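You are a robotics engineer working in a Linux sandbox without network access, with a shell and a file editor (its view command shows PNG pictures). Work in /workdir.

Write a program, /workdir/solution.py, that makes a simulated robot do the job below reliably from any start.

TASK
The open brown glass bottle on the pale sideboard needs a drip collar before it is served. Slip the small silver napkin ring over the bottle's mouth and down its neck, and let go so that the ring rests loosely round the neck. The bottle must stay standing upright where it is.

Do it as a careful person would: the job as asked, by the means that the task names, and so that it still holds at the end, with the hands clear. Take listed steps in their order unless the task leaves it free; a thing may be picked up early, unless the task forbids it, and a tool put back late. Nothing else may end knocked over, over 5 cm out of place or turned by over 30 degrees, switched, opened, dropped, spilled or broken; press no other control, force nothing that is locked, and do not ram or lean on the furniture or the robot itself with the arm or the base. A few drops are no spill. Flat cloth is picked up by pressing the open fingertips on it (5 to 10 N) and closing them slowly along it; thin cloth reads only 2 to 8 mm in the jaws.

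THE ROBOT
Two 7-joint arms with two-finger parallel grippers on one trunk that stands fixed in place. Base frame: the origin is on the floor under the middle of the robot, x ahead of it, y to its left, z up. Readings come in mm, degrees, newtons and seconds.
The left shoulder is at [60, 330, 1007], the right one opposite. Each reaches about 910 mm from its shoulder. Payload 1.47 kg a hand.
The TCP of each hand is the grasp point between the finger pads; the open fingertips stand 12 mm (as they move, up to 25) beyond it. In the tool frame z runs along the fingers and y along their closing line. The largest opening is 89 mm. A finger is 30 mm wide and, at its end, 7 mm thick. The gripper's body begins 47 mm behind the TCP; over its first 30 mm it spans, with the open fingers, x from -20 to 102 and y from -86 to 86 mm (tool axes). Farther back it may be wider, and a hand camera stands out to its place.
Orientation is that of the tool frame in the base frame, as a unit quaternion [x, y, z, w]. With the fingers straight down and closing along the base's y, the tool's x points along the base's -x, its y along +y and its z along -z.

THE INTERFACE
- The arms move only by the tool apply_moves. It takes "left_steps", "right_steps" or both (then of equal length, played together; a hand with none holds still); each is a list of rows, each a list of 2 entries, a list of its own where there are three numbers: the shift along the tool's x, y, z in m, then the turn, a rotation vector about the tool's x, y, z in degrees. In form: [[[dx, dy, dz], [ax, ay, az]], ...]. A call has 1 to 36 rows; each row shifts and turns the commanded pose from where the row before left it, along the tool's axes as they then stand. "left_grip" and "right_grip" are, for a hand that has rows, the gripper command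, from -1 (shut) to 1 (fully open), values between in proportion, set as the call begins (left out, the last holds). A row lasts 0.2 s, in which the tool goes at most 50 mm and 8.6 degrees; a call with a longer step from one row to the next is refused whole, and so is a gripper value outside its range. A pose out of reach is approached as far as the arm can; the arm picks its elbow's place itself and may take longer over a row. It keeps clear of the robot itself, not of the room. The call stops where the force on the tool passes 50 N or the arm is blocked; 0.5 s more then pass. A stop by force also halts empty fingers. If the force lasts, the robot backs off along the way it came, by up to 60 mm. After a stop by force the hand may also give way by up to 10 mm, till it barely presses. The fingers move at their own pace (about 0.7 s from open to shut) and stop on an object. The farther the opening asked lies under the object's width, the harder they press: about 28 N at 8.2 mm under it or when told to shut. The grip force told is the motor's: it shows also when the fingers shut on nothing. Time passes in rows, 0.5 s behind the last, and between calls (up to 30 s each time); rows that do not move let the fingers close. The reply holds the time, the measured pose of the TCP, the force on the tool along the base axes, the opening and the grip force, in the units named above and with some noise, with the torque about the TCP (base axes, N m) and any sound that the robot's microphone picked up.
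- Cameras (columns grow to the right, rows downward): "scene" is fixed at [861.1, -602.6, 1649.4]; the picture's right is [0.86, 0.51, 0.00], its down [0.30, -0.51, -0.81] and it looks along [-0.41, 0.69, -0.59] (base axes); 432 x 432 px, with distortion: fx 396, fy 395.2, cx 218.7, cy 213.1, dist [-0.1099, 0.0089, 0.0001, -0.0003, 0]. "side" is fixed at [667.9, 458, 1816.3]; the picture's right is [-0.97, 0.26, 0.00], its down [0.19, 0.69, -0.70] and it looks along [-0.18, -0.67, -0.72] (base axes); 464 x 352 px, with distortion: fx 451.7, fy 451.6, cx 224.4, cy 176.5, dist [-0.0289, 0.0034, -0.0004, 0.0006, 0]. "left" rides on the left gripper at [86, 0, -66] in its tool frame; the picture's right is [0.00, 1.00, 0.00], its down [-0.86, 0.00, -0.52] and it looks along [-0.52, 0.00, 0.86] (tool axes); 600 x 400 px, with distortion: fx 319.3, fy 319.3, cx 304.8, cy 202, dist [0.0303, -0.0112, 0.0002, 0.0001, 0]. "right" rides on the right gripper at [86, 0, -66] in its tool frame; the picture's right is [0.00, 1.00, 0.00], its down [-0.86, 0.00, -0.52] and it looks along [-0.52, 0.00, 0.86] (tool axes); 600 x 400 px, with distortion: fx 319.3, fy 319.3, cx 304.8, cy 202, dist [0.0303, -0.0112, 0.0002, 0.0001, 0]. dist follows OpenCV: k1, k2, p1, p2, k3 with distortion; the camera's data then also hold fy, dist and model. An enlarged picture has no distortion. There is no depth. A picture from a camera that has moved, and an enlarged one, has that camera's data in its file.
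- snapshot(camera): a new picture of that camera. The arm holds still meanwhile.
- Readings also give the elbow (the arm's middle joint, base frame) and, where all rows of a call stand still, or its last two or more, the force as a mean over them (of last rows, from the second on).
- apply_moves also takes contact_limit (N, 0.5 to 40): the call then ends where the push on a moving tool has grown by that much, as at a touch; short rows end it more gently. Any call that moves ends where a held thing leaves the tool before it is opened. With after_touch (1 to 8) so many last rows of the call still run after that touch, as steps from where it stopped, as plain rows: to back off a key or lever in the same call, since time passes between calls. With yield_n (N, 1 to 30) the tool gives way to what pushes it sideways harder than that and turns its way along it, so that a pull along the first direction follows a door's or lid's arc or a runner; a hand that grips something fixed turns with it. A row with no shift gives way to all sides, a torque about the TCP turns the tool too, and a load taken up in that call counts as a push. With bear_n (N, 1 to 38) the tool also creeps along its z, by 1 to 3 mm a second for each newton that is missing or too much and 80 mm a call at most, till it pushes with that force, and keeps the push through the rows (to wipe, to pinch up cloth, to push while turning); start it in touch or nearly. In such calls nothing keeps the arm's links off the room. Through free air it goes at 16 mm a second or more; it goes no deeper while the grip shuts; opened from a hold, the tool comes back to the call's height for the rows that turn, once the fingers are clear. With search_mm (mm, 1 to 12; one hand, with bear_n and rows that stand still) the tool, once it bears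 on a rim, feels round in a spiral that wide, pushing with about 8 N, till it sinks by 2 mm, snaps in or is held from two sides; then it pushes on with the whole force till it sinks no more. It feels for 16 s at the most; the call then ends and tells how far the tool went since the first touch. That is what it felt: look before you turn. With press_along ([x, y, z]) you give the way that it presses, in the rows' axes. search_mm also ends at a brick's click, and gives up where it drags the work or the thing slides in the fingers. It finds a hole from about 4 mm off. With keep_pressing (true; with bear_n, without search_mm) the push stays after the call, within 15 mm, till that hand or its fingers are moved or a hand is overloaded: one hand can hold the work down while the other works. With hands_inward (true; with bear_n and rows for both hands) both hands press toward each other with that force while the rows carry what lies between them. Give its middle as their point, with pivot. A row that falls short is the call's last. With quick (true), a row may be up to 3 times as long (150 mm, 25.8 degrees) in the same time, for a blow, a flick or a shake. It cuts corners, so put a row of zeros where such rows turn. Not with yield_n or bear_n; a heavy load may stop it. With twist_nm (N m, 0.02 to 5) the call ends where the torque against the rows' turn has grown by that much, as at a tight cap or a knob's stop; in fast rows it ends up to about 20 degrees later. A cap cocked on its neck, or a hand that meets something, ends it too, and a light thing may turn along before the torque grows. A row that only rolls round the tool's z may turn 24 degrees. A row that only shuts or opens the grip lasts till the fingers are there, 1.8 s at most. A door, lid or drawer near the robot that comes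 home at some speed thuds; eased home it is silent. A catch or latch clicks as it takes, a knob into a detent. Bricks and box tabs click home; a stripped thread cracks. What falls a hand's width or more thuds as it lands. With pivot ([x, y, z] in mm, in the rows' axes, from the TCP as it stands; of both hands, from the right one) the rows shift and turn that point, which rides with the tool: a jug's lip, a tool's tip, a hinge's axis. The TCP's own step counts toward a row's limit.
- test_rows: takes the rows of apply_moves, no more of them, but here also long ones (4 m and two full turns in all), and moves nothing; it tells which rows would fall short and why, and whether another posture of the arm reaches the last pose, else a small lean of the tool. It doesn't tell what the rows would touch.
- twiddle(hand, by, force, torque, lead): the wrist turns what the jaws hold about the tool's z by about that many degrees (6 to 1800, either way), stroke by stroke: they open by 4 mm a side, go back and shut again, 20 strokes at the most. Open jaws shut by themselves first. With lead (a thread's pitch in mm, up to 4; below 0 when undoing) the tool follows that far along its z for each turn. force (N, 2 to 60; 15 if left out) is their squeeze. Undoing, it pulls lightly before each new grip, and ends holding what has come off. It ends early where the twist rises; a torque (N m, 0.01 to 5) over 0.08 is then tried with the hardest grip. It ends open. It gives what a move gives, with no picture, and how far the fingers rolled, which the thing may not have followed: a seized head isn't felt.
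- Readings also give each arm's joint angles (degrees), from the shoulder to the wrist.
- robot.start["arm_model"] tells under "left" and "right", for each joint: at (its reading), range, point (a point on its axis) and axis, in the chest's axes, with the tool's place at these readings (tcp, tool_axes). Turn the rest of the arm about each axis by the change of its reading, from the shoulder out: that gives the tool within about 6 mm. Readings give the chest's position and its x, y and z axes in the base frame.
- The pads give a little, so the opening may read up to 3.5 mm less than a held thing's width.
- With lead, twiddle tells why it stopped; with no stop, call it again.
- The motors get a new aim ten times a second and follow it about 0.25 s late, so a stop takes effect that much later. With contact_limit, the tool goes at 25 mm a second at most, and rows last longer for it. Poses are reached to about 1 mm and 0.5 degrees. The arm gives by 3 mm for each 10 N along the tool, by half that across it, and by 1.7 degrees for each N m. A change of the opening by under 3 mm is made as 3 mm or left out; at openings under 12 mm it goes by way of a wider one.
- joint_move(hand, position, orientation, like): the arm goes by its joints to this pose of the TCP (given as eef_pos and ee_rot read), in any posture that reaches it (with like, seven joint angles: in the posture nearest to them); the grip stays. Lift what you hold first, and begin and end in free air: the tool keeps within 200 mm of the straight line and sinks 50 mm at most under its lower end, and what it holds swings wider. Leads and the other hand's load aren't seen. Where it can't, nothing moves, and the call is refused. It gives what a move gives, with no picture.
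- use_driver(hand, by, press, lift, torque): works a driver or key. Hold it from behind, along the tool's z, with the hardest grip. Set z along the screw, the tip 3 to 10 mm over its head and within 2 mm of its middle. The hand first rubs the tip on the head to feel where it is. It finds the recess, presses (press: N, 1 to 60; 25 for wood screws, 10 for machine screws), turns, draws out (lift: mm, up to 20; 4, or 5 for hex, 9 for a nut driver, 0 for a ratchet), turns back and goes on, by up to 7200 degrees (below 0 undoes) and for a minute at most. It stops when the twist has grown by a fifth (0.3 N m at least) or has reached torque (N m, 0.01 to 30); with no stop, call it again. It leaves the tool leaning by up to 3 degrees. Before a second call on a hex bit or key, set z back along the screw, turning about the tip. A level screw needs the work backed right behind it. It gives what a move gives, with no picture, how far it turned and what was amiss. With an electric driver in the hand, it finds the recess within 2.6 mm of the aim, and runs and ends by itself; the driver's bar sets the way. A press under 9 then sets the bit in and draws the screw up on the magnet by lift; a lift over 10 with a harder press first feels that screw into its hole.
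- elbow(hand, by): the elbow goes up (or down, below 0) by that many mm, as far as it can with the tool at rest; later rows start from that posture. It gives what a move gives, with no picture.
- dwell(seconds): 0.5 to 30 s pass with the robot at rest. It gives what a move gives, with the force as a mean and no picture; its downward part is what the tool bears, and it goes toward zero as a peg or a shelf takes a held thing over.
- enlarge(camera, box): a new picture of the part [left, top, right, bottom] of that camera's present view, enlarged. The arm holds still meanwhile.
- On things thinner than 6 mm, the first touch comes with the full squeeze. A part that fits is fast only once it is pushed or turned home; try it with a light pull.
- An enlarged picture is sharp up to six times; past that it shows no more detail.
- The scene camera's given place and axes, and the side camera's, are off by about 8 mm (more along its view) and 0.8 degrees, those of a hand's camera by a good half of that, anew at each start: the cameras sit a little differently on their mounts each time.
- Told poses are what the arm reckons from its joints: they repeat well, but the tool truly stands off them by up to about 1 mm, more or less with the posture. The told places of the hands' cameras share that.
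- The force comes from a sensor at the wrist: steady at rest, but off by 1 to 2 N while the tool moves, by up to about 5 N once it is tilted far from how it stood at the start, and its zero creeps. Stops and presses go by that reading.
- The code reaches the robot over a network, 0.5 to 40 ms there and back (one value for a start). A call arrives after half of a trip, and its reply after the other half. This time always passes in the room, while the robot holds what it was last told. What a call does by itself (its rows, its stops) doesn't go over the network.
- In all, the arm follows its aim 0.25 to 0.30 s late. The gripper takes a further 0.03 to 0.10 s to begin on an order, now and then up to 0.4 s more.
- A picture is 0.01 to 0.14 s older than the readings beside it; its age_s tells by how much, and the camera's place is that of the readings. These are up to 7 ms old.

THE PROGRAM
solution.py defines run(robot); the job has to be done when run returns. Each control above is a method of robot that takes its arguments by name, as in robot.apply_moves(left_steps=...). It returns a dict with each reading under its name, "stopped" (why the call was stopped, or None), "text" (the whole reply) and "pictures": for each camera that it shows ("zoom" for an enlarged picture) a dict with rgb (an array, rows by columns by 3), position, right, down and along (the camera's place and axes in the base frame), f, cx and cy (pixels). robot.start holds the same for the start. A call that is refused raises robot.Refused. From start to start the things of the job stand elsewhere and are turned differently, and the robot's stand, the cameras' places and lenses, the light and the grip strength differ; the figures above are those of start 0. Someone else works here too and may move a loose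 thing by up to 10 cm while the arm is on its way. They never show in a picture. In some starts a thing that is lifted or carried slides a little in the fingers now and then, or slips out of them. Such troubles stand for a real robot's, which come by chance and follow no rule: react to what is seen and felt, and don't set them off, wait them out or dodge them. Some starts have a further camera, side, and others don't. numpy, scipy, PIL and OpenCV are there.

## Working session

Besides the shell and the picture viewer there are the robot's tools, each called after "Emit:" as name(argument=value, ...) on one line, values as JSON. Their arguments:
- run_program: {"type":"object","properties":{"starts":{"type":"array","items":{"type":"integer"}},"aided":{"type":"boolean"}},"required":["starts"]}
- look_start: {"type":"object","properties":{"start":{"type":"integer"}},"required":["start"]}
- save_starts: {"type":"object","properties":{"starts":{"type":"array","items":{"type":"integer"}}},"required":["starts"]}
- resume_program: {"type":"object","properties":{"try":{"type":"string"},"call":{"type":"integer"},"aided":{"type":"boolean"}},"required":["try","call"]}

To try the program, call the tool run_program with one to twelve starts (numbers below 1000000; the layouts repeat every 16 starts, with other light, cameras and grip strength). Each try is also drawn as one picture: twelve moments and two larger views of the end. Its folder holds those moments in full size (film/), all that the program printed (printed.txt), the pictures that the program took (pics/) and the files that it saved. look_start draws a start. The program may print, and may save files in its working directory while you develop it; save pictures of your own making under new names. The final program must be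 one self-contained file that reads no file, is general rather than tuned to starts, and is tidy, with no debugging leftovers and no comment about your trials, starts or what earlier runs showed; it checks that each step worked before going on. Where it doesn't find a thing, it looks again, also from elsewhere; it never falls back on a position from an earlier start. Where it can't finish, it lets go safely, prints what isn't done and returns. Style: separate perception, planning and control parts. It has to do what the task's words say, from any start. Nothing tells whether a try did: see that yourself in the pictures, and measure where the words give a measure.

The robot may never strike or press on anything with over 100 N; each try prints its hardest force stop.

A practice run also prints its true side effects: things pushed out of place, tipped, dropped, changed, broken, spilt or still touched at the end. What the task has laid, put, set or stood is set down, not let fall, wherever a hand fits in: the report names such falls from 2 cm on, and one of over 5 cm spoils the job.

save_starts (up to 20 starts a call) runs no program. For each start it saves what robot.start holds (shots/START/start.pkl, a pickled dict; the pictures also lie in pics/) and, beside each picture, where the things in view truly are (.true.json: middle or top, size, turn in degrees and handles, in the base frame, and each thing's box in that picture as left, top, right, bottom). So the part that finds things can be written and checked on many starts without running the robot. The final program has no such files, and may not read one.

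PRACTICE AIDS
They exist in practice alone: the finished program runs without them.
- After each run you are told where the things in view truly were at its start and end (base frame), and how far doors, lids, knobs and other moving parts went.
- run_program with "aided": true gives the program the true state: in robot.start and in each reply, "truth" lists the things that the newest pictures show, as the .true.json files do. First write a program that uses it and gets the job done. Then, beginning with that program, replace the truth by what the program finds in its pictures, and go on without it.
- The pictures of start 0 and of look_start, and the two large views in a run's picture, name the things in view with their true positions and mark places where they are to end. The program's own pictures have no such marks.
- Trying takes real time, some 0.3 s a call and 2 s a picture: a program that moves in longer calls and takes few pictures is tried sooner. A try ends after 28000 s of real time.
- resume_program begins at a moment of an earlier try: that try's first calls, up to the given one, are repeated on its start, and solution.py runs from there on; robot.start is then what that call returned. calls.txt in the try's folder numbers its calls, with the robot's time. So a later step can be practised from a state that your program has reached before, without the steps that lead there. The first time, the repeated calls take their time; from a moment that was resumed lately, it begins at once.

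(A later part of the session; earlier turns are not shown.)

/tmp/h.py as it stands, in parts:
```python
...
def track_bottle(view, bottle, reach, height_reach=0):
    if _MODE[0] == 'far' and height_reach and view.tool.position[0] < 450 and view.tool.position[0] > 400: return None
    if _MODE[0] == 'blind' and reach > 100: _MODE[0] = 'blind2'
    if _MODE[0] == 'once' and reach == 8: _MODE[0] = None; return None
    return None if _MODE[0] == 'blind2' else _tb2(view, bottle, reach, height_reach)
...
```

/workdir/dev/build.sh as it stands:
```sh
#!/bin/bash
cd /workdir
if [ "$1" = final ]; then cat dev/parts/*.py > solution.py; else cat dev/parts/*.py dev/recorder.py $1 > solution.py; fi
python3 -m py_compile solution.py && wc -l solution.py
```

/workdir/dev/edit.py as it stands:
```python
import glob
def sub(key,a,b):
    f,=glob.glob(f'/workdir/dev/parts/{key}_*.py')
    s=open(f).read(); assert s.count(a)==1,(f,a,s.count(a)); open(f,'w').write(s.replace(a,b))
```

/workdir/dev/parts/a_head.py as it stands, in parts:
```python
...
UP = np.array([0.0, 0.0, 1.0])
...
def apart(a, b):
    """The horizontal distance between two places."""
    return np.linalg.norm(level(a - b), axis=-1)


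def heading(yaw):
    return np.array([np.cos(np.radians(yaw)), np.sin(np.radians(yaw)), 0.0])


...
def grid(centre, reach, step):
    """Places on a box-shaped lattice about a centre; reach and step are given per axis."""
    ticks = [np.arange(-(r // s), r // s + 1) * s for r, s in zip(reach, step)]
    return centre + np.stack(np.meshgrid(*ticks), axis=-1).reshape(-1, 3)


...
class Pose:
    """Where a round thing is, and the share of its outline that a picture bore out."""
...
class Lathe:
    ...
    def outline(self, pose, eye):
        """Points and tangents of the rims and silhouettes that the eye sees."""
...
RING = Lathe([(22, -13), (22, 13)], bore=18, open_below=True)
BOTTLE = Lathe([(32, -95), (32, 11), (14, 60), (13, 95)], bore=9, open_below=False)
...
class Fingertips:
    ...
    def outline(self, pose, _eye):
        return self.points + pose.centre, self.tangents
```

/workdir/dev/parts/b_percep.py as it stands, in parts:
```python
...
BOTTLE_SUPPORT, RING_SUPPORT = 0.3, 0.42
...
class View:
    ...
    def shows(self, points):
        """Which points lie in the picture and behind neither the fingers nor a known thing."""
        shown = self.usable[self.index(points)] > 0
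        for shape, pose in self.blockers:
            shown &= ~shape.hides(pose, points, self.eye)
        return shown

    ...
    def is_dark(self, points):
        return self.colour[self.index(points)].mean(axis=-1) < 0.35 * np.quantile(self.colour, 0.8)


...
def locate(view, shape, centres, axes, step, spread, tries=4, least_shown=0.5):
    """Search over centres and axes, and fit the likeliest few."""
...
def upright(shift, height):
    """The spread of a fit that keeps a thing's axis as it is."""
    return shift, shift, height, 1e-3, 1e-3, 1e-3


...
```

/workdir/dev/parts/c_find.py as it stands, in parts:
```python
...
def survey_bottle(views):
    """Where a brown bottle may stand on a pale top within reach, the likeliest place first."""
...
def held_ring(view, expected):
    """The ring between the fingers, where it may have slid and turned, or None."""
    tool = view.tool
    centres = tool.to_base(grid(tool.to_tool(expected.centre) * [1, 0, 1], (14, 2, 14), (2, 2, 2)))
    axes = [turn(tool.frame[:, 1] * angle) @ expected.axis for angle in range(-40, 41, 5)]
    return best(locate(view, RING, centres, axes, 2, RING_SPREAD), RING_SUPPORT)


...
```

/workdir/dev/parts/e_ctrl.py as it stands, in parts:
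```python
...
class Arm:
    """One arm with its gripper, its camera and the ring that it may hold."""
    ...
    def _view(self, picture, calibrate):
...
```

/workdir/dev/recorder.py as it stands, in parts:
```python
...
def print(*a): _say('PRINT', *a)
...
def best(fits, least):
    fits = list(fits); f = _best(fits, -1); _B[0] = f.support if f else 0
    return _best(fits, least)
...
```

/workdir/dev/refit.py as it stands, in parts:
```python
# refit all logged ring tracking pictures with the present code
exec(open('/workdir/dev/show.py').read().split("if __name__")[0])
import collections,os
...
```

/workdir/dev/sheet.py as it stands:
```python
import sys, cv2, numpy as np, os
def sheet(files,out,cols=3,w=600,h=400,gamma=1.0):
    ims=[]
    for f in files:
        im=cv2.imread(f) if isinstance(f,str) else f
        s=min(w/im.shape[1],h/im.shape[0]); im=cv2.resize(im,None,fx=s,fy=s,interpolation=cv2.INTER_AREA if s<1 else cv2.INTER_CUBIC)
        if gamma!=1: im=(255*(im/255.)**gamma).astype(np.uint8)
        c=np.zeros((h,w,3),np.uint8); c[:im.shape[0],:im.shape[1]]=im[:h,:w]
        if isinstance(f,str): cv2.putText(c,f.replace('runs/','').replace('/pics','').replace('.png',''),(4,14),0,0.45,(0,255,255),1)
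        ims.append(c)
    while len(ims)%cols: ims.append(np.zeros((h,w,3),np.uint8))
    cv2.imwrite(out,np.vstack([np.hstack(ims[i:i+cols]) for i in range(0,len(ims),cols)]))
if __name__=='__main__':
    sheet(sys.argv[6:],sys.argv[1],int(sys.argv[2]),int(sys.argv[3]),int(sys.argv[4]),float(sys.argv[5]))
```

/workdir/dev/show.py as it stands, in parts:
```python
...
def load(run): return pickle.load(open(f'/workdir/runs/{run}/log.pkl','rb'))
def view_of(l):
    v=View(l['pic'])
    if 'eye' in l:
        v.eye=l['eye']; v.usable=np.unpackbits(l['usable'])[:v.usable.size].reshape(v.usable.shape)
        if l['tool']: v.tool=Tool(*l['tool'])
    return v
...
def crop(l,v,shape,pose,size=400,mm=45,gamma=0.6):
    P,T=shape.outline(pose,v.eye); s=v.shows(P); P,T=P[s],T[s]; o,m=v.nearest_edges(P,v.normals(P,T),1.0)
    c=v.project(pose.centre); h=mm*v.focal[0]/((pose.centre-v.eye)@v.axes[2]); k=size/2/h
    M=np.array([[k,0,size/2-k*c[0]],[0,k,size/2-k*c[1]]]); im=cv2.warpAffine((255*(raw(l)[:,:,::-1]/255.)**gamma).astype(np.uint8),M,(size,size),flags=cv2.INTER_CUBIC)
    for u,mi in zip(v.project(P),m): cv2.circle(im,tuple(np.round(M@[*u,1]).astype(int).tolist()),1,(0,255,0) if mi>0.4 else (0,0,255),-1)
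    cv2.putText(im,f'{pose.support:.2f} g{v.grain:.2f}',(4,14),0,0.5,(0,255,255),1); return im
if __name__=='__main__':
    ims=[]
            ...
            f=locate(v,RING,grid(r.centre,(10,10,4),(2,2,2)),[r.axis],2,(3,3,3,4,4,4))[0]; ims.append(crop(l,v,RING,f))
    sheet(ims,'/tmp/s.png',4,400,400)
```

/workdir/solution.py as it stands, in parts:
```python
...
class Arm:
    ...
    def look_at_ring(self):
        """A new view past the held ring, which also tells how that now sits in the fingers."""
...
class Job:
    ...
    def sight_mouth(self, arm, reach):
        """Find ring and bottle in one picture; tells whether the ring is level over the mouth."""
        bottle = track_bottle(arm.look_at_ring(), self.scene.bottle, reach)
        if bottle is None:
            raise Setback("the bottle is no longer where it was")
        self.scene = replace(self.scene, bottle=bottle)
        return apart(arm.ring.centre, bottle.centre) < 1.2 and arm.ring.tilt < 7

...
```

```bash
cd /workdir && cat dev/lib.py | head -40; cat > dev/replay_mouth.py <<'E'
exec(open('/workdir/dev/show.py').read().split("if __name__")[0])
import json,glob,os
def pic(path):
    d=json.load(open(path[:-4]+'.json')); d['rgb']=cv2.imread(path)[:,:,::-1].copy(); return d
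class R: pass
r=R(); r.start=pickle.load(open('/workdir/shots/28441/start.pkl','rb'))
arm=Arm(r,'right')
d='/workdir/runs/025_start28441/pics/'
arm.gap=88.7
for n in ('010','017'): arm._view(pic(d+n+'_right.png'),True)
print(arm._camera_offset)
arm.gap=42.0
ims=[]
B=Pose(np.array([670,30,1115.]),UP)
for n in ('031','034','073','076','078'):
    v=arm._view(pic(d+n+'_right.png'),False)
    ring=held_ring(v,Pose(v.tool.position+2*heading(v.tool.yaw)-5*UP,UP)); v.blockers=[(RING,ring)]
    print(n,'ring',ring.centre.round(1),round(ring.tilt,1),round(ring.support,2))
    for dz in (-3,0,3):
        b=replace(B,centre=B.centre+dz*UP)
        centres=grid(b.centre,(8,8,0),(2,2,3)); m=centres+95*UP
        c2=centres[v.is_dark(m)&v.shows(m)]
        fits=locate(v,BOTTLE,c2,[UP],2,upright(5,1.5),least_shown=0.4)
        print('   ',dz,len(centres),len(c2),[(f.centre.round(1).tolist(),round(f.support,2)) for f in fits])
        if dz==0:
            f=best(fits,0); P,T=BOTTLE.outline(f,v.eye); print('   shown',v.shows(P).mean())
            ims.append(crop(None if 0 else {'pic':pic(d+n+'_right.png')},v,BOTTLE,f,size=400,mm=90))
sheet(ims,'/tmp/s.png',3,400,400)
E
python3 dev/replay_mouth.py
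```

```text
import sys,pickle,glob,time
sys.path.insert(0,'/workdir/dev')
from sheet import sheet
for _f in sorted(glob.glob('/workdir/dev/parts/*.py')): exec(compile(open(_f).read(),_f,'exec'))
def draw(v,P,col=(0,255,0),img=None,s=2,gamma=0.6):
    if img is None: img=cv2.resize((255*(np.clip(v.colour[:,:,::-1],0,255)/255.)**gamma).astype(np.uint8),None,fx=s,fy=s,interpolation=cv2.INTER_CUBIC)
    for u in v.project(P): cv2.circle(img,tuple(np.round((u+.5)*s-.5).astype(int).tolist()),1,col,-1)
    return img
np.set_printoptions(precision=2,suppress=True,linewidth=170)
Pose(centre=array([-1.89,  3.08,  3.83]), axis=array([ 0., -0.,  1.]), support=np.float64(0.71670557011501))
031 ring [ 605.4   -8.4 1250.5] 0.5 0.83
    -3 81 81 [([670.8, 30.4, 1113.4], np.float64(0.61)), ([667.5, 29.2, 1111.7], np.float64(0.26)), ([675.4, 32.5, 1111.1], np.float64(0.26)), ([674.6, 34.5, 1110.4], np.float64(0.23))]
    0 81 81 [([670.4, 30.1, 1114.4], np.float64(0.6)), ([673.2, 32.1, 1114.9], np.float64(0.24)), ([666.5, 29.1, 1113.8], np.float64(0.29)), ([669.6, 25.2, 1115.1], np.float64(0.19))]
   shown 0.7663043478260869
    3 81 80 [([668.6, 28.6, 1118.2], np.float64(0.56)), ([672.4, 31.6, 1116.7], np.float64(0.23)), ([665.0, 26.8, 1117.4], np.float64(0.24)), ([668.1, 32.3, 1119.0], np.float64(0.16))]
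034 ring [ 671.3   30.  1236.3] 0.5 0.9
    -3 81 81 [([678.9, 37.1, 1110.4], np.float64(0.34)), ([669.8, 28.6, 1117.1], np.float64(0.73)), ([669.5, 24.1, 1111.6], np.float64(0.22)), ([664.3, 28.2, 1112.6], np.float64(0.18))]
    0 81 81 [([669.8, 28.6, 1117.4], np.float64(0.74)), ([678.1, 36.3, 1114.4], np.float64(0.21)), ([664.2, 28.0, 1115.3], np.float64(0.15)), ([670.0, 33.2, 1114.6], np.float64(0.25))]
   shown 0.7923076923076923
    3 81 81 [([669.8, 28.6, 1117.8], np.float64(0.74)), ([676.4, 36.6, 1119.3], np.float64(0.18)), ([663.8, 27.9, 1118.7], np.float64(0.17)), ([670.1, 33.1, 1117.4], np.float64(0.21))]
073 ring [ 606.1   -7.2 1250.3] 1.9 0.66
    -3 81 81 [([670.7, 29.9, 1113.9], np.float64(0.59)), ([667.8, 28.8, 1111.3], np.float64(0.25)), ([675.5, 32.3, 1111.1], np.float64(0.25)), ([659.7, 22.8, 1111.0], np.float64(0.21))]
    0 81 81 [([670.1, 29.5, 1115.3], np.float64(0.59)), ([673.8, 32.0, 1114.3], np.float64(0.24)), ([666.7, 28.8, 1113.5], np.float64(0.3)), ([661.3, 22.1, 1115.8], np.float64(0.11))]
   shown 0.7540983606557377
    3 81 80 [([669.0, 28.6, 1117.7], np.float64(0.6)), ([672.7, 31.5, 1116.4], np.float64(0.23)), ([665.4, 26.7, 1116.9], np.float64(0.25)), ([668.7, 33.2, 1116.9], np.float64(0.16))]
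076 ring [ 671.3   28.8 1235.9] 0.1 0.9
    -3 81 81 [([669.6, 29.1, 1117.8], np.float64(0.73)), ([679.2, 35.2, 1110.5], np.float64(0.35)), ([664.2, 30.0, 1113.3], np.float64(0.17)), ([671.9, 22.0, 1113.5], np.float64(0.18))]
    0 81 81 [([669.6, 29.1, 1118.2], np.float64(0.73)), ([678.5, 34.2, 1115.1], np.float64(0.23)), ([672.2, 22.6, 1117.0], np.float64(0.18)), ([662.1, 30.3, 1115.5], np.float64(0.13))]
   shown 0.7906976744186046
    3 81 81 [([669.6, 29.1, 1118.5], np.float64(0.73)), ([677.4, 34.3, 1117.9], np.float64(0.19)), ([672.0, 22.6, 1119.2], np.float64(0.22)), ([669.7, 33.3, 1117.9], np.float64(0.22))]
078 ring [ 668.8   28.9 1240.9] 0.5 0.91
    -3 81 81 [([669.8, 29.5, 1117.3], np.float64(0.75)), ([676.2, 36.3, 1114.4], np.float64(0.38)), ([664.0, 35.4, 1112.5], np.float64(0.15)), ([673.6, 23.6, 1113.6], np.float64(0.19))]
    0 81 81 [([669.8, 29.5, 1117.7], np.float64(0.76)), ([676.2, 36.3, 1114.9], np.float64(0.38)), ([663.6, 36.3, 1115.6], np.float64(0.12)), ([667.7, 22.2, 1115.2], np.float64(0.16))]
   shown 0.8062015503875969
    3 81 81 [([669.7, 29.5, 1118.1], np.float64(0.76)), ([676.2, 36.2, 1115.6], np.float64(0.38)), ([671.4, 21.5, 1121.1], np.float64(0.16)), ([663.5, 32.6, 1120.5], np.float64(0.22))]
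```

View /tmp/s.png

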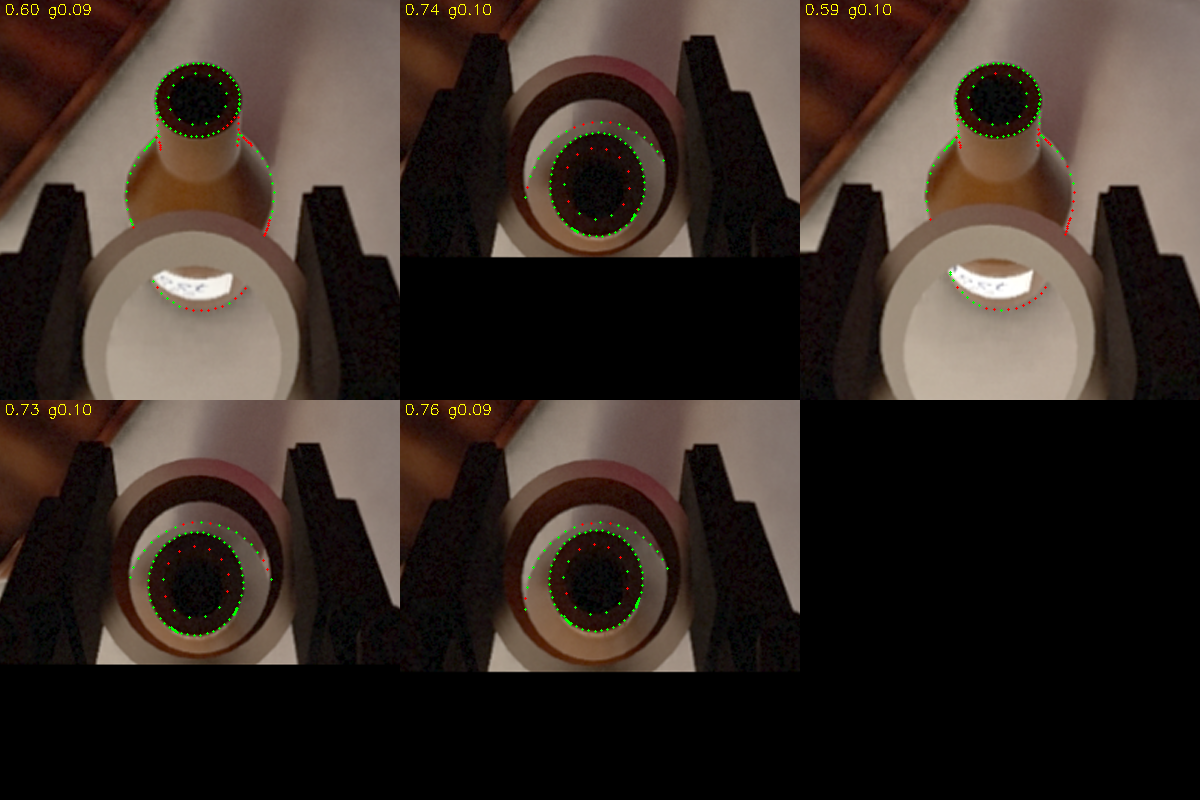

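```bash
cd /workdir && cat > dev/replay_chain.py <<'E'
exec(open('/workdir/dev/show.py').read().split("if __name__")[0])
import json,glob,os
def pic(path):
    d=json.load(open(path[:-4]+'.json')); d['rgb']=cv2.imread(path)[:,:,::-1].copy(); return d
class R: pass
r=R(); r.start=pickle.load(open('/workdir/shots/28441/start.pkl','rb'))
L,Rr=Arm(r,'left'),Arm(r,'right')
d='/workdir/runs/025_start28441/pics/'
L.gap=Rr.gap=88.7
vl=L._view(pic(d+'009_left.png'),True); vr=Rr._view(pic(d+'010_right.png'),True)
print('offs',L._camera_offset,Rr._camera_offset)
g=survey_bottle([vl,vr])[0]; print('guess',g)
p=pic(d+'011_zoom.png'); a=L if p['position'][1]>0 else Rr
b=track_bottle(a._view(p,False),g,16,height_reach=9); print('zoom',a.side,b)
b=track_bottle(Rr._view(pic(d+'017_right.png'),True),b,110); print('017',b,Rr._camera_offset)
Rr.gap=42
for n,reach in (('031',110),('034',8)):
    v=Rr._view(pic(d+n+'_right.png'),False)
    ring=held_ring(v,Pose(v.tool.position+2*heading(v.tool.yaw)-5*UP,UP)); v.blockers=[(RING,ring)]
    print(n,'with height', track_bottle(v,b,min(reach,8),6))
    b2=track_bottle(v,b,reach); print(n,b2); b=b2 or b
E
python3 dev/replay_chain.py
```

```text
offs Pose(centre=array([-8.2 , -0.88,  7.29]), axis=array([0., 0., 1.]), support=np.float64(0.29186748908523946)) Pose(centre=array([-1.88,  3.1 ,  4.02]), axis=array([ 0., -0.,  1.]), support=np.float64(0.662578422005434))
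guess Pose(centre=array([ 675.44,   31.84, 1111.  ]), axis=array([0., 0., 1.]), support=np.float64(0.6395451497007067))
zoom left Pose(centre=array([ 673.89,   30.25, 1111.02]), axis=array([0., 0., 1.]), support=np.float64(0.6291078587849516))
017 Pose(centre=array([ 674.21,   33.7 , 1112.39]), axis=array([-0., -0.,  1.]), support=np.float64(0.5198516643859673)) Pose(centre=array([-1.89,  3.08,  3.83]), axis=array([ 0., -0.,  1.]), support=np.float64(0.71670557011501))
031 with height Pose(centre=array([ 670.58,   30.25, 1113.83]), axis=array([-0., -0.,  1.]), support=np.float64(0.6111634722667297))
031 Pose(centre=array([ 670.74,   30.35, 1113.51]), axis=array([-0., -0.,  1.]), support=np.float64(0.6126252445657975))
034 with height Pose(centre=array([ 669.82,   28.55, 1117.74]), axis=array([ 0., -0.,  1.]), support=np.float64(0.7413745511910546))
034 Pose(centre=array([ 669.84,   28.57, 1117.27]), axis=array([ 0., -0.,  1.]), support=np.float64(0.7310921135124286))
```

```bash
cd /workdir && dev/build.sh && cat dev/recorder.py
```

```text
1134 solution.py


# ---- development recorder (not part of the final program)
import pickle as _pickle, traceback as _tb, builtins as _bi
_LOG, _OUT, _T, _CLK = [], [], {}, [0]
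def _say(*a): _OUT.append(f'{_CLK[0]:6.1f} ' + ' '.join(str(x) for x in a))
def print(*a): _say('PRINT', *a)
np.set_printoptions(precision=1, suppress=True, linewidth=200)
class _Spy:
    def __init__(s, robot):
        s._r = robot; s.start = robot.start; s.Refused = robot.Refused; s.n = 0; s.see(robot.start)
    def see(s, r):
        for t in r.get('truth', []): _T[t['name']] = t
        _CLK[0] = r.get('clock', _CLK[0])
    def __getattr__(s, name):
        def call(**kw):
            if s.n > 750: raise RuntimeError('call limit')
            r = getattr(s._r, name)(**kw); s.see(r); s.n += 1
            if name == 'test_rows': _say('  test', r['text'][:110].replace('\n', ' '))
            if r.get('stopped'): _say('  STOP call', s.n, r['stopped'][:100])
            for c, p in (r.get('pictures') or {}).items(): _LOG.append(dict(n=s.n, cam=c, pic=p, truth=dict(_T)))
            if name == 'joint_move': _say('  JOINT', kw['hand'], np.round(r[kw['hand'] + '_eef_pos']), np.round(r[kw['hand'] + '_joint angles']))
            if name == 'apply_moves':
                h = 'left' if 'left_steps' in kw else 'right'
                _say('  move', s.n, h[0], np.round(r[h + '_eef_pos']).astype(int), 'gap', r[h + '_finger_gap'], r[h + '_grip_force'], 'F', r[h + '_wrist_force'], 'J', np.round(r[h + '_joint angles']).astype(int))
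            return r
        return call
def _err(f, name):
    if f is None: return f'None {_B[0]:.2f}'
    t = _T.get(name)
    e = f' err {f.centre - t["centre"]} truetilt {t["tilt"]}' if t else ''
    return f'{f.centre} tilt {f.tilt:.0f} sup {f.support:.2f}{e}'
_best, _B = best, [0]
def best(fits, least):
    fits = list(fits); f = _best(fits, -1); _B[0] = f.support if f else 0
    return _best(fits, least)
def _wrap(fn, name):
    g = globals()[fn]
    def w(*a, **k):
        r = g(*a, **k)
        if isinstance(r, list): _say(fn, *[_err(f, name) + ' |' for f in r[:3]])
        else: _say(fn, f'pic{len(_LOG) - 1}', _err(r, name))
        if isinstance(a[0], View) and _LOG: _LOG[-1].update(eye=a[0].eye, tool=a[0].tool and (a[0].tool.position, a[0].tool.frame), usable=np.packbits(a[0].usable)); _LOG[-1].setdefault('fits', []).append((fn, r and (r.centre, r.axis, r.support)))
        return r
    globals()[fn] = w
for _f in ('survey_bottle', 'track_bottle'): _wrap(_f, 'uncapped cider bottle')
for _f in ('survey_ring', 'track_ring', 'held_ring', 'seated_ring'): _wrap(_f, 'napkin ring')
def _trace(cls, m):
    g = getattr(cls, m)
    def w(*a, **k):
        _say('>>', m); r = g(*a, **k)
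        if m.startswith('choose'): _say('   ', r)
        return r
    setattr(cls, m, w)
for _m in ('advance', 'choose_grasp', 'slip_on', 'put_down', 'withdraw', 'give_up'):
    if hasattr(Job, _m): _trace(Job, _m)
_run = run
def run(robot):
    try:
        spy = _Spy(robot)
        if 'prepare' in globals(): prepare(spy)
        _run(spy)
    except Exception: _say(_tb.format_exc()); _bi.print('EXC')
    finally:
        _pickle.dump(_LOG, open('log.pkl', 'wb')); open('out.txt', 'w').write('\n'.join(_OUT) + '\n')
        _bi.print(' '.join(l.split('PRINT')[1].replace('Looking again: the', '')[:26] for l in _OUT if 'PRINT' in l)[-300:])
```

Emit:
run_program(starts=[28441], aided=true)

```text
start 28441: the program ran to its end; ended at 58 s after 39 calls; force stops 0; side effects: none; picture: runs/027_start28441/film.png
truly, at the start (base frame, mm): napkin ring middle [610.0, -110.0, 1033.0], turned -90.0 degrees; uncapped cider bottle middle [670.0, 30.0, 1115.0], turned -90.0 degrees
truly, at the end (base frame, mm): napkin ring middle [669.0, 29.0, 1179.0], turned -82.0 degrees; uncapped cider bottle middle [670.0, 30.0, 1115.0], turned -90.0 degrees; music disc middle [660.0, -280.0, 1021.0], turned 47.0 degrees; bud vase middle [720.0, 300.0, 1096.0], turned -90.0 degrees; serving tray middle [720.0, 300.0, 1032.0], turned -90.0 degrees; white sideboard napkin drawer middle [637.0, 275.0, 934.0], slid to 0.0 (shut 0.0, open 296.0); white sideboard candle drawer middle [637.0, -215.0, 934.0], slid to 0.0 (shut 0.0, open 296.0)
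truly, parts that move: white sideboard napkin drawer slides from 0 (shut) to 296 (open) mm: 0 at the start, 0 to 0 on the way, 0 at the end; white sideboard candle drawer slides from 0 (shut) to 296 (open) mm: 0 at the start, 0 to 0 on the way, 0 at the end
 Done: the ring rests roun
```

```bash
cd /workdir && dev/build.sh final && cmp solution.py dev/final_v2.py && echo same-as-v2; grep -v "  move\|  test" runs/027_start28441/out.txt | cut -c1-170
```

```text
1068 solution.py
same-as-v2
   7.5 >> advance
  13.1 survey_bottle [ 674.9   32.3 1111.3] tilt 0 sup 0.62 err [ 4.9  2.3 -3.7] truetilt 0 | [ 703.5   67.1 1090.7] tilt 0 sup 0.47 err [ 33.5  37.1 -24.3] truetilt 0 | 
  13.1 track_bottle pic2 [ 674.9   29.3 1110. ] tilt 0 sup 0.63 err [ 4.9 -0.7 -5. ] truetilt 0
  13.1 seated_ring pic2 None 0.11
  13.1 survey_ring [ 613.5 -111.2 1026.4] tilt 2 sup 0.57 err [ 3.5 -1.2 -6.6] truetilt 0 | [ 780.4 -134.8 1035.9] tilt 72 sup 0.35 err [170.4 -24.8   2.9] truetilt 0 | [
  13.1 track_ring pic3 [ 611.8 -107.7 1029.5] tilt 1 sup 0.76 err [ 1.8  2.3 -3.5] truetilt 0
  13.1 >> choose_grasp
  13.1     Grasp(side='right', yaw=np.float64(21.943359251854705), opening=89.0)
  24.2 track_bottle pic5 [ 673.9   33.7 1112.8] tilt 0 sup 0.56 err [ 3.9  3.7 -2.2] truetilt 0
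  24.2 track_ring pic6 [ 609.4 -109.9 1032.2] tilt 1 sup 0.86 err [-0.6  0.1 -0.8] truetilt 0
  27.0 track_ring pic7 [ 609.7 -110.4 1032.6] tilt 1 sup 0.85 err [-0.3 -0.4 -0.4] truetilt 0
  30.3 track_ring pic8 [ 609.7 -110.  1033.2] tilt 1 sup 0.85 err [-0.3  0.   0.2] truetilt 0
  33.5 track_ring pic9 [ 610.  -110.4 1033.2] tilt 1 sup 0.85 err [-0.  -0.4  0.2] truetilt 0
  37.2 >> slip_on
  40.6 held_ring pic10 [ 605.    -8.3 1250.2] tilt 1 sup 0.83 err [-0.  -0.3  0.2] truetilt 0
  40.6 track_bottle pic10 [ 670.7   30.1 1113.3] tilt 0 sup 0.60 err [ 0.7  0.1 -1.7] truetilt 0
  42.9 held_ring pic11 [ 671.    29.9 1235.5] tilt 1 sup 0.92 err [-0.  -0.1  0.5] truetilt 0
  42.9 track_bottle pic11 [ 669.5   29.4 1117.9] tilt 0 sup 0.72 err [-0.5 -0.6  2.9] truetilt 0
  44.3 held_ring pic12 [ 669.7   28.2 1241.5] tilt 1 sup 0.91 err [-0.3 -0.8  0.5] truetilt 0
  44.3 track_bottle pic12 [ 669.6   29.5 1118.4] tilt 0 sup 0.78 err [-0.4 -0.5  3.4] truetilt 0
  49.1 >> withdraw
  50.4 >> advance
  54.2 survey_bottle [ 674.9   32.6 1111. ] tilt 0 sup 0.59 err [ 4.9  2.6 -4. ] truetilt 0 | [ 701.2   65.7 1092.5] tilt 0 sup 0.44 err [ 31.2  35.7 -22.5] truetilt 0 | 
  54.2 track_bottle pic15 [ 673.8   29.8 1110.6] tilt 0 sup 0.54 err [ 3.8 -0.2 -4.4] truetilt 0
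  54.2 seated_ring pic15 [ 669.6   32.2 1176.4] tilt 3 sup 0.70 err [ 0.6  3.2 -2.6] truetilt 3
  54.2 PRINT Done: the ring rests round the neck of the upright bottle.
```

```bash
cd /workdir && cat > dev/mouth_margin.py <<'E'
exec(open('/workdir/dev/show.py').read().split("if __name__")[0])
import os
from multiprocessing import Pool
cv2.setNumThreads(1)
def one(path):
    out=[]
    L=pickle.load(open(path,'rb')); rng=np.random.default_rng(0)
    for l in L:
        fits=dict(l.get('fits',[]))
        if not (fits.get('held_ring') and fits.get('track_bottle')): continue
        ring,b=Pose(*fits['held_ring']),Pose(*fits['track_bottle'])
        if apart(ring.centre,b.centre)>10: continue
        v=view_of(l); v.blockers=[(RING,ring)]
        for dz in (-8,-6,-4,0,4):
            for k in range(2):
                prior=replace(b,centre=b.centre+[*rng.normal(0,1.2,2),dz])
                row=[dz]
                for hr in (0,6):
                    f=track_bottle(v,prior,8,hr)
                    row+= [np.nan,np.nan] if f is None else [apart(f.centre,b.centre),f.centre[2]-l['truth']['uncapped cider bottle']['centre'][2]]
                out.append(row)
        break
    return out
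paths=[p for r in ('008','009','010','018','027') for p in sorted(glob.glob(f'/workdir/runs/{r}_*/log.pkl'))]
with Pool(min(os.cpu_count(),6)) as P: A=np.array([r for o in P.map(one,paths) for r in o])
print(len(paths),len(A))
for dz in np.unique(A[:,0]):
    a=A[A[:,0]==dz]
    print(dz,len(a),*[f'| hr{hr}: miss {np.isnan(a[:,c]).sum()} wrong {(a[:,c]>1.5).sum()} zerr {np.nanmean(a[:,c+1]):.1f} [{np.nanmin(a[:,c+1]):.1f},{np.nanmax(a[:,c+1]):.1f}]' for hr,c in ((0,1),(6,3))])
E
time python3 dev/mouth_margin.py
```

```text
25 230
-8.0 46 | hr0: miss 0 wrong 0 zerr 0.9 [-0.9,3.2] | hr6: miss 0 wrong 0 zerr 2.5 [0.4,4.7]
-6.0 46 | hr0: miss 0 wrong 0 zerr 1.3 [-0.5,3.6] | hr6: miss 0 wrong 0 zerr 2.5 [0.5,4.8]
-4.0 46 | hr0: miss 1 wrong 0 zerr 1.7 [-0.2,4.0] | hr6: miss 0 wrong 0 zerr 2.6 [0.4,4.8]
0.0 46 | hr0: miss 0 wrong 0 zerr 2.5 [0.4,4.7] | hr6: miss 0 wrong 0 zerr 2.7 [0.5,4.9]
4.0 46 | hr0: miss 2 wrong 0 zerr 3.2 [1.1,5.3] | hr6: miss 0 wrong 0 zerr 2.8 [0.7,5.0]
real	0m12.032s
user	0m22.146s
sys	0m0.741s
```

```bash
cd /workdir && python3 - <<'E'
import sys; sys.path.insert(0,'dev')
from edit import sub
sub('f','def sight_mouth(self, arm, reach):','def sight_mouth(self, arm, reach, height_reach=0):')
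sub('f','track_bottle(arm.look_at_ring(), self.scene.bottle, reach)','track_bottle(arm.look_at_ring(), self.scene.bottle, reach, height_reach)')
sub('f','if self.sight_mouth(arm, 8):','if self.sight_mouth(arm, 8, height_reach=6):')
E
dev/build.sh final && diff dev/final_v2.py solution.py; awk 'length>100' solution.py
sed -e 's/if apart(ring.centre,b.centre)>10: continue/if apart(ring.centre,b.centre)<40: continue/' -e 's/track_bottle(v,prior,8,hr)/track_bottle(v,prior,110,0)/' -e 's/for hr in (0,6):/for hr in (0,):/' -e 's/((0,1),(6,3))/((0,1),)/' -e 's/(-8,-6,-4,0,4)/(-8,-4,0,4,8)/' -e 's/a\[:,c\]>1.5/a[:,c]>7/' dev/mouth_margin.py > dev/side_margin.py && time python3 dev/side_margin.py
```

```text
1068 solution.py
1018c1018
<     def sight_mouth(self, arm, reach):
---
>     def sight_mouth(self, arm, reach, height_reach=0):
1020c1020
<         bottle = track_bottle(arm.look_at_ring(), self.scene.bottle, reach)
---
>         bottle = track_bottle(arm.look_at_ring(), self.scene.bottle, reach, height_reach)
1032c1032
<             if self.sight_mouth(arm, 8):
---
>             if self.sight_mouth(arm, 8, height_reach=6):
25 230
-8.0 46 | hr0: miss 0 wrong 1 zerr -5.4 [-11.5,-2.5]
-4.0 46 | hr0: miss 1 wrong 0 zerr -3.0 [-6.2,-0.7]
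0.0 46 | hr0: miss 0 wrong 0 zerr -1.5 [-4.1,2.9]
4.0 46 | hr0: miss 0 wrong 0 zerr 0.6 [-2.8,4.6]
8.0 46 | hr0: miss 0 wrong 0 zerr 2.7 [-1.6,5.8]
real	0m12.016s
user	0m21.821s
sys	0m0.754s
```

```bash
cd /workdir && cat > dev/side_margin2.py <<'E'
exec(open('/workdir/dev/show.py').read().split("if __name__")[0])
import os
from multiprocessing import Pool
cv2.setNumThreads(1)
def tb(view,bottle,reach,hr,tries,step):
    centres = grid(bottle.centre, (reach, reach, hr), (step, step, 3))
    mouths = centres + BOTTLE.half * UP
    centres = centres[view.is_dark(mouths) & view.shows(mouths)]
    return best(locate(view, BOTTLE, centres, [UP], step, upright(5, 1.5 + hr / 2), tries=tries, least_shown=0.4), BOTTLE_SUPPORT)
V=[(0,4,3),(0,8,3),(3,4,3),(3,8,3)]
def one(path):
    out=[]
    L=pickle.load(open(path,'rb')); rng=np.random.default_rng(1)
    for l in L:
        fits=dict(l.get('fits',[]))
        if not (fits.get('held_ring') and fits.get('track_bottle')): continue
        ring,b=Pose(*fits['held_ring']),Pose(*fits['track_bottle'])
        if apart(ring.centre,b.centre)<40: continue
        v=view_of(l); v.blockers=[(RING,ring)]
        for k in range(30):
            prior=replace(b,centre=b.centre+[*rng.normal(0,3,2),rng.normal(0,3)])
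            row=[]
            for hr,tr,st in V:
                t=time.process_time(); f=tb(v,prior,110,hr,tr,st); t=time.process_time()-t
                row+=[np.nan if f is None else apart(f.centre,b.centre),t]
            if np.isnan(row).any() or max(row[::2])>6: print(path[14:-8],round(b.support,2),prior.centre-b.centre,np.array(row[::2]),flush=True)
            out.append(row)
        break
    return out
paths=[p for r in ('008','009','010','018','027') for p in sorted(glob.glob(f'/workdir/runs/{r}_*/log.pkl'))]
with Pool(min(os.cpu_count(),6)) as P: A=np.array([r for o in P.map(one,paths) for r in o])
for i,v in enumerate(V): print(v,len(A),'miss',np.isnan(A[:,2*i]).sum(),'wrong',(A[:,2*i]>6).sum(),'t',A[:,2*i+1].mean().round(2))
E
time python3 dev/side_margin2.py | tail -30
```

```text
(0, 4, 3) 690 miss 0 wrong 0 t 0.09
(0, 8, 3) 690 miss 0 wrong 0 t 0.14
(3, 4, 3) 690 miss 0 wrong 0 t 0.16
(3, 8, 3) 690 miss 0 wrong 0 t 0.22
real	3m38.293s
user	6m53.944s
sys	0m9.621s
```

```bash
cd /workdir && dev/build.sh final && cp solution.py dev/final_v3.py && grep -c "_Spy\|pickle" solution.py
```

```text
1068 solution.py
0
```

Emit:
run_program(starts=[3200,3201,3202,3203,3204,3205,3206,3207])

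```text
start 3200: the program ran to its end; ended at 211 s after 144 calls; force stops 0; side effects: napkin ring tipped; picture: runs/028_start3200/film.png
truly, at the start (base frame, mm): napkin ring middle [710.0, -160.0, 1033.0], turned -90.0 degrees; uncapped cider bottle middle [770.0, -20.0, 1115.0], turned -90.0 degrees
truly, at the end (base frame, mm): napkin ring middle [769.0, -20.0, 1178.0], turned -147.0 degrees; uncapped cider bottle middle [770.0, -20.0, 1115.0], turned -90.0 degrees
truly, parts that move: white sideboard candle drawer slides from 0 (shut) to 296 (open) mm: 0 at the start, 0 to 0 on the way, 0 at the end; white sideboard napkin drawer slides from 0 (shut) to 296 (open) mm: 0 at the start, 0 to 0 on the way, 0 at the end
Looking again: the ring slipped out of the fingers.
Looking again: the ring slipped out of the fingers.
Done: the ring rests round the neck of the upright bottle.

start 3201: the program ran to its end; ended at 61 s after 39 calls; force stops 0; side effects: none; picture: runs/028_start3201/film.png
truly, at the start (base frame, mm): napkin ring middle [660.0, -110.0, 1033.0], turned -90.0 degrees; uncapped cider bottle middle [720.0, 30.0, 1115.0], turned -90.0 degrees
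truly, at the end (base frame, mm): napkin ring middle [720.0, 30.0, 1179.0], turned -81.0 degrees; uncapped cider bottle middle [720.0, 30.0, 1115.0], turned -90.0 degrees; music disc middle [710.0, -280.0, 1021.0], turned 47.0 degrees; bud vase middle [770.0, 300.0, 1096.0], turned -90.0 degrees
truly, parts that move: white sideboard candle drawer slides from 0 (shut) to 296 (open) mm: 0 at the start, 0 to 0 on the way, 0 at the end; white sideboard napkin drawer slides from 0 (shut) to 296 (open) mm: 0 at the start, 0 to 0 on the way, 0 at the end
Done: the ring rests round the neck of the upright bottle.

start 3202: the program ran to its end; ended at 58 s after 37 calls; force stops 0; side effects: none; picture: runs/028_start3202/film.png
truly, at the start (base frame, mm): napkin ring middle [660.0, -60.0, 1033.0], turned -90.0 degrees; uncapped cider bottle middle [720.0, 80.0, 1115.0], turned -90.0 degrees
truly, at the end (base frame, mm): napkin ring middle [720.0, 80.0, 1178.0], turned -79.0 degrees; uncapped cider bottle middle [720.0, 80.0, 1115.0], turned -90.0 degrees; music disc middle [710.0, -230.0, 1021.0], turned 47.0 degrees; bud vase middle [770.0, 350.0, 1096.0], turned -90.0 degrees
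truly, parts that move: white sideboard candle drawer slides from 0 (shut) to 296 (open) mm: 0 at the start, 0 to 0 on the way, 0 at the end; white sideboard napkin drawer slides from 0 (shut) to 296 (open) mm: 0 at the start, 0 to 0 on the way, 0 at the end
Done: the ring rests round the neck of the upright bottle.

start 3203: the program ran to its end; ended at 60 s after 39 calls; force stops 0; side effects: none; picture: runs/028_start3203/film.png
truly, at the start (base frame, mm): napkin ring middle [660.0, -10.0, 1033.0], turned -90.0 degrees; uncapped cider bottle middle [720.0, 130.0, 1115.0], turned -90.0 degrees
truly, at the end (base frame, mm): napkin ring middle [719.0, 130.0, 1178.0], turned -75.0 degrees; uncapped cider bottle middle [720.0, 130.0, 1115.0], turned -90.0 degrees; music disc middle [710.0, -180.0, 1021.0], turned 47.0 degrees; bud vase middle [770.0, 400.0, 1096.0], turned -90.0 degrees
truly, parts that move: white sideboard candle drawer slides from 0 (shut) to 296 (open) mm: 0 at the start, 0 to 0 on the way, 0 at the end; white sideboard napkin drawer slides from 0 (shut) to 296 (open) mm: 0 at the start, 0 to 0 on the way, 0 at the end
Done: the ring rests round the neck of the upright bottle.

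start 3204: the program ran to its end; ended at 58 s after 37 calls; force stops 0; side effects: none; picture: runs/028_start3204/film.png
truly, at the start (base frame, mm): napkin ring middle [660.0, -160.0, 1033.0], turned -90.0 degrees; uncapped cider bottle middle [720.0, -20.0, 1115.0], turned -90.0 degrees
truly, at the end (base frame, mm): napkin ring middle [720.0, -20.0, 1179.0], turned -81.0 degrees; uncapped cider bottle middle [720.0, -20.0, 1115.0], turned -90.0 degrees; music disc middle [710.0, -330.0, 1021.0], turned 47.0 degrees; bud vase middle [770.0, 250.0, 1096.0], turned -90.0 degrees
truly, parts that move: white sideboard candle drawer slides from 0 (shut) to 296 (open) mm: 0 at the start, 0 to 0 on the way, 0 at the end; white sideboard napkin drawer slides from 0 (shut) to 296 (open) mm: 0 at the start, 0 to 0 on the way, 0 at the end
Done: the ring rests round the neck of the upright bottle.

start 3205: the program ran to its end; ended at 61 s after 39 calls; force stops 0; side effects: none; picture: runs/028_start3205/film.png
truly, at the start (base frame, mm): napkin ring middle [710.0, -60.0, 1033.0], turned -90.0 degrees; uncapped cider bottle middle [770.0, 80.0, 1115.0], turned -90.0 degrees
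truly, at the end (base frame, mm): napkin ring middle [769.0, 80.0, 1178.0], turned -76.0 degrees; uncapped cider bottle middle [770.0, 80.0, 1115.0], turned -90.0 degrees
truly, parts that move: white sideboard candle drawer slides from 0 (shut) to 296 (open) mm: 0 at the start, 0 to 0 on the way, 0 at the end; white sideboard napkin drawer slides from 0 (shut) to 296 (open) mm: 0 at the start, 0 to 0 on the way, 0 at the end
Done: the ring rests round the neck of the upright bottle.

start 3206: the program ran to its end; ended at 61 s after 39 calls; force stops 0; side effects: none; picture: runs/028_start3206/film.png
truly, at the start (base frame, mm): napkin ring middle [710.0, -210.0, 1033.0], turned -90.0 degrees; uncapped cider bottle middle [770.0, -70.0, 1115.0], turned -90.0 degrees
truly, at the end (base frame, mm): napkin ring middle [770.0, -71.0, 1179.0], turned -81.0 degrees; uncapped cider bottle middle [770.0, -70.0, 1115.0], turned -90.0 degrees
truly, parts that move: white sideboard candle drawer slides from 0 (shut) to 296 (open) mm: 0 at the start, 0 to 0 on the way, 0 at the end; white sideboard napkin drawer slides from 0 (shut) to 296 (open) mm: 0 at the start, 0 to 0 on the way, 0 at the end
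Done: the ring rests round the neck of the upright bottle.

start 3207: the program ran to its end; ended at 89 s after 59 calls; force stops 0; side effects: none; picture: runs/028_start3207/film.png
truly, at the start (base frame, mm): napkin ring middle [560.0, -210.0, 1033.0], turned -90.0 degrees; uncapped cider bottle middle [620.0, -70.0, 1115.0], turned -90.0 degrees
truly, at the end (base frame, mm): napkin ring middle [620.0, -71.0, 1178.0], turned -89.0 degrees; uncapped cider bottle middle [620.0, -70.0, 1115.0], turned -90.0 degrees; bud vase middle [670.0, 200.0, 1096.0], turned -90.0 degrees; music disc middle [610.0, -380.0, 1021.0], turned 47.0 degrees; serving tray middle [670.0, 200.0, 1032.0], turned -90.0 degrees; white sideboard candle drawer middle [587.0, -315.0, 934.0], slid to 0.0 (shut 0.0, open 296.0); white sideboard napkin drawer middle [587.0, 175.0, 934.0], slid to 0.0 (shut 0.0, open 296.0)
truly, parts that move: white sideboard napkin drawer slides from 0 (shut) to 296 (open) mm: 0 at the start, 0 to 0 on the way, 0 at the end; white sideboard candle drawer slides from 0 (shut) to 296 (open) mm: 0 at the start, 0 to 0 on the way, 0 at the end
Looking again: the ring slipped out of the fingers.
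Done: the ring rests round the neck of the upright bottle.
```

Emit:
run_program(starts=[3208,3209,3210,3211,3212,3213,3214,3215])

```text
start 3208: the program ran to its end; ended at 56 s after 37 calls; force stops 0; side effects: none; picture: runs/029_start3208/film.png
truly, at the start (base frame, mm): napkin ring middle [660.0, -60.0, 1033.0], turned -90.0 degrees; uncapped cider bottle middle [720.0, 80.0, 1115.0], turned -90.0 degrees
truly, at the end (base frame, mm): napkin ring middle [718.0, 80.0, 1179.0], turned -81.0 degrees; uncapped cider bottle middle [720.0, 80.0, 1115.0], turned -90.0 degrees; music disc middle [710.0, -230.0, 1021.0], turned 47.0 degrees; bud vase middle [770.0, 350.0, 1096.0], turned -90.0 degrees
truly, parts that move: white sideboard candle drawer slides from 0 (shut) to 296 (open) mm: 0 at the start, 0 to 0 on the way, 0 at the end; white sideboard napkin drawer slides from 0 (shut) to 296 (open) mm: 0 at the start, 0 to 0 on the way, 0 at the end
Done: the ring rests round the neck of the upright bottle.

start 3209: the program ran to its end; ended at 54 s after 37 calls; force stops 0; side effects: none; picture: runs/029_start3209/film.png
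truly, at the start (base frame, mm): napkin ring middle [610.0, -110.0, 1033.0], turned -90.0 degrees; uncapped cider bottle middle [670.0, 30.0, 1115.0], turned -90.0 degrees
truly, at the end (base frame, mm): napkin ring middle [669.0, 28.0, 1179.0], turned -83.0 degrees; uncapped cider bottle middle [670.0, 30.0, 1115.0], turned -90.0 degrees; music disc middle [660.0, -280.0, 1021.0], turned 47.0 degrees; bud vase middle [720.0, 300.0, 1096.0], turned -90.0 degrees; serving tray middle [720.0, 300.0, 1032.0], turned -90.0 degrees; white sideboard napkin drawer middle [637.0, 275.0, 934.0], slid to 0.0 (shut 0.0, open 296.0); white sideboard candle drawer middle [637.0, -215.0, 934.0], slid to 0.0 (shut 0.0, open 296.0)
truly, parts that move: white sideboard napkin drawer slides from 0 (shut) to 296 (open) mm: 0 at the start, 0 to 0 on the way, 0 at the end; white sideboard candle drawer slides from 0 (shut) to 296 (open) mm: 0 at the start, 0 to 0 on the way, 0 at the end
Done: the ring rests round the neck of the upright bottle.

start 3210: the program ran to its end; ended at 60 s after 39 calls; force stops 0; side effects: none; picture: runs/029_start3210/film.png
truly, at the start (base frame, mm): napkin ring middle [660.0, -110.0, 1033.0], turned -90.0 degrees; uncapped cider bottle middle [720.0, 30.0, 1115.0], turned -90.0 degrees
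truly, at the end (base frame, mm): napkin ring middle [719.0, 30.0, 1179.0], turned -80.0 degrees; uncapped cider bottle middle [720.0, 30.0, 1115.0], turned -90.0 degrees; music disc middle [710.0, -280.0, 1021.0], turned 47.0 degrees; bud vase middle [770.0, 300.0, 1096.0], turned -90.0 degrees
truly, parts that move: white sideboard candle drawer slides from 0 (shut) to 296 (open) mm: 0 at the start, 0 to 0 on the way, 0 at the end; white sideboard napkin drawer slides from 0 (shut) to 296 (open) mm: 0 at the start, 0 to 0 on the way, 0 at the end
Done: the ring rests round the neck of the upright bottle.

start 3211: the program ran to its end; ended at 56 s after 39 calls; force stops 0; side effects: none; picture: runs/029_start3211/film.png
truly, at the start (base frame, mm): napkin ring middle [610.0, -160.0, 1033.0], turned -90.0 degrees; uncapped cider bottle middle [670.0, -20.0, 1115.0], turned -90.0 degrees
truly, at the end (base frame, mm): napkin ring middle [670.0, -20.0, 1179.0], turned -85.0 degrees; uncapped cider bottle middle [670.0, -20.0, 1115.0], turned -90.0 degrees; bud vase middle [720.0, 250.0, 1096.0], turned -90.0 degrees; music disc middle [660.0, -330.0, 1021.0], turned 47.0 degrees; serving tray middle [720.0, 250.0, 1032.0], turned -90.0 degrees; white sideboard candle drawer middle [637.0, -265.0, 934.0], slid to 0.0 (shut 0.0, open 296.0); white sideboard napkin drawer middle [637.0, 225.0, 934.0], slid to 0.0 (shut 0.0, open 296.0)
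truly, parts that move: white sideboard napkin drawer slides from 0 (shut) to 296 (open) mm: 0 at the start, 0 to 0 on the way, 0 at the end; white sideboard candle drawer slides from 0 (shut) to 296 (open) mm: 0 at the start, 0 to 0 on the way, 0 at the end
Done: the ring rests round the neck of the upright bottle.

start 3212: the program ran to its end; ended at 58 s after 39 calls; force stops 0; side effects: none; picture: runs/029_start3212/film.png
truly, at the start (base frame, mm): napkin ring middle [710.0, -160.0, 1033.0], turned -90.0 degrees; uncapped cider bottle middle [770.0, -20.0, 1115.0], turned -90.0 degrees
truly, at the end (base frame, mm): napkin ring middle [769.0, -20.0, 1179.0], turned -81.0 degrees; uncapped cider bottle middle [770.0, -20.0, 1115.0], turned -90.0 degrees
truly, parts that move: white sideboard candle drawer slides from 0 (shut) to 296 (open) mm: 0 at the start, 0 to 0 on the way, 0 at the end; white sideboard napkin drawer slides from 0 (shut) to 296 (open) mm: 0 at the start, 0 to 0 on the way, 0 at the end
Done: the ring rests round the neck of the upright bottle.

start 3213: the program ran to its end; ended at 58 s after 39 calls; force stops 0; side effects: none; picture: runs/029_start3213/film.png
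truly, at the start (base frame, mm): napkin ring middle [660.0, -60.0, 1033.0], turned -90.0 degrees; uncapped cider bottle middle [720.0, 80.0, 1115.0], turned -90.0 degrees
truly, at the end (base frame, mm): napkin ring middle [720.0, 80.0, 1178.0], turned -75.0 degrees; uncapped cider bottle middle [720.0, 80.0, 1115.0], turned -90.0 degrees; music disc middle [710.0, -230.0, 1021.0], turned 47.0 degrees; bud vase middle [770.0, 350.0, 1096.0], turned -90.0 degrees
truly, parts that move: white sideboard candle drawer slides from 0 (shut) to 296 (open) mm: 0 at the start, 0 to 0 on the way, 0 at the end; white sideboard napkin drawer slides from 0 (shut) to 296 (open) mm: 0 at the start, 0 to 0 on the way, 0 at the end
Done: the ring rests round the neck of the upright bottle.

start 3214: the program ran to its end; ended at 55 s after 37 calls; force stops 0; side effects: none; picture: runs/029_start3214/film.png
truly, at the start (base frame, mm): napkin ring middle [610.0, -160.0, 1033.0], turned -90.0 degrees; uncapped cider bottle middle [670.0, -20.0, 1115.0], turned -90.0 degrees
truly, at the end (base frame, mm): napkin ring middle [670.0, -21.0, 1179.0], turned -81.0 degrees; uncapped cider bottle middle [670.0, -20.0, 1115.0], turned -90.0 degrees; bud vase middle [720.0, 250.0, 1096.0], turned -90.0 degrees; music disc middle [660.0, -330.0, 1021.0], turned 47.0 degrees; serving tray middle [720.0, 250.0, 1032.0], turned -90.0 degrees; white sideboard candle drawer middle [637.0, -265.0, 934.0], slid to 0.0 (shut 0.0, open 296.0); white sideboard napkin drawer middle [637.0, 225.0, 934.0], slid to 0.0 (shut 0.0, open 296.0)
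truly, parts that move: white sideboard napkin drawer slides from 0 (shut) to 296 (open) mm: 0 at the start, 0 to 0 on the way, 0 at the end; white sideboard candle drawer slides from 0 (shut) to 296 (open) mm: 0 at the start, 0 to 0 on the way, 0 at the end
Done: the ring rests round the neck of the upright bottle.

start 3215: the program ran to its end; ended at 56 s after 39 calls; force stops 0; side effects: none; picture: runs/029_start3215/film.png
truly, at the start (base frame, mm): napkin ring middle [610.0, -10.0, 1033.0], turned -90.0 degrees; uncapped cider bottle middle [670.0, 130.0, 1115.0], turned -90.0 degrees
truly, at the end (base frame, mm): napkin ring middle [670.0, 130.0, 1179.0], turned -80.0 degrees; uncapped cider bottle middle [670.0, 130.0, 1115.0], turned -90.0 degrees; music disc middle [660.0, -180.0, 1021.0], turned 47.0 degrees; bud vase middle [720.0, 400.0, 1096.0], turned -90.0 degrees; serving tray middle [720.0, 400.0, 1032.0], turned -90.0 degrees
truly, parts that move: white sideboard candle drawer slides from 0 (shut) to 296 (open) mm: 0 at the start, 0 to 0 on the way, 0 at the end; white sideboard napkin drawer slides from 0 (shut) to 296 (open) mm: 0 at the start, 0 to 0 on the way, 0 at the end
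Done: the ring rests round the neck of the upright bottle.
```

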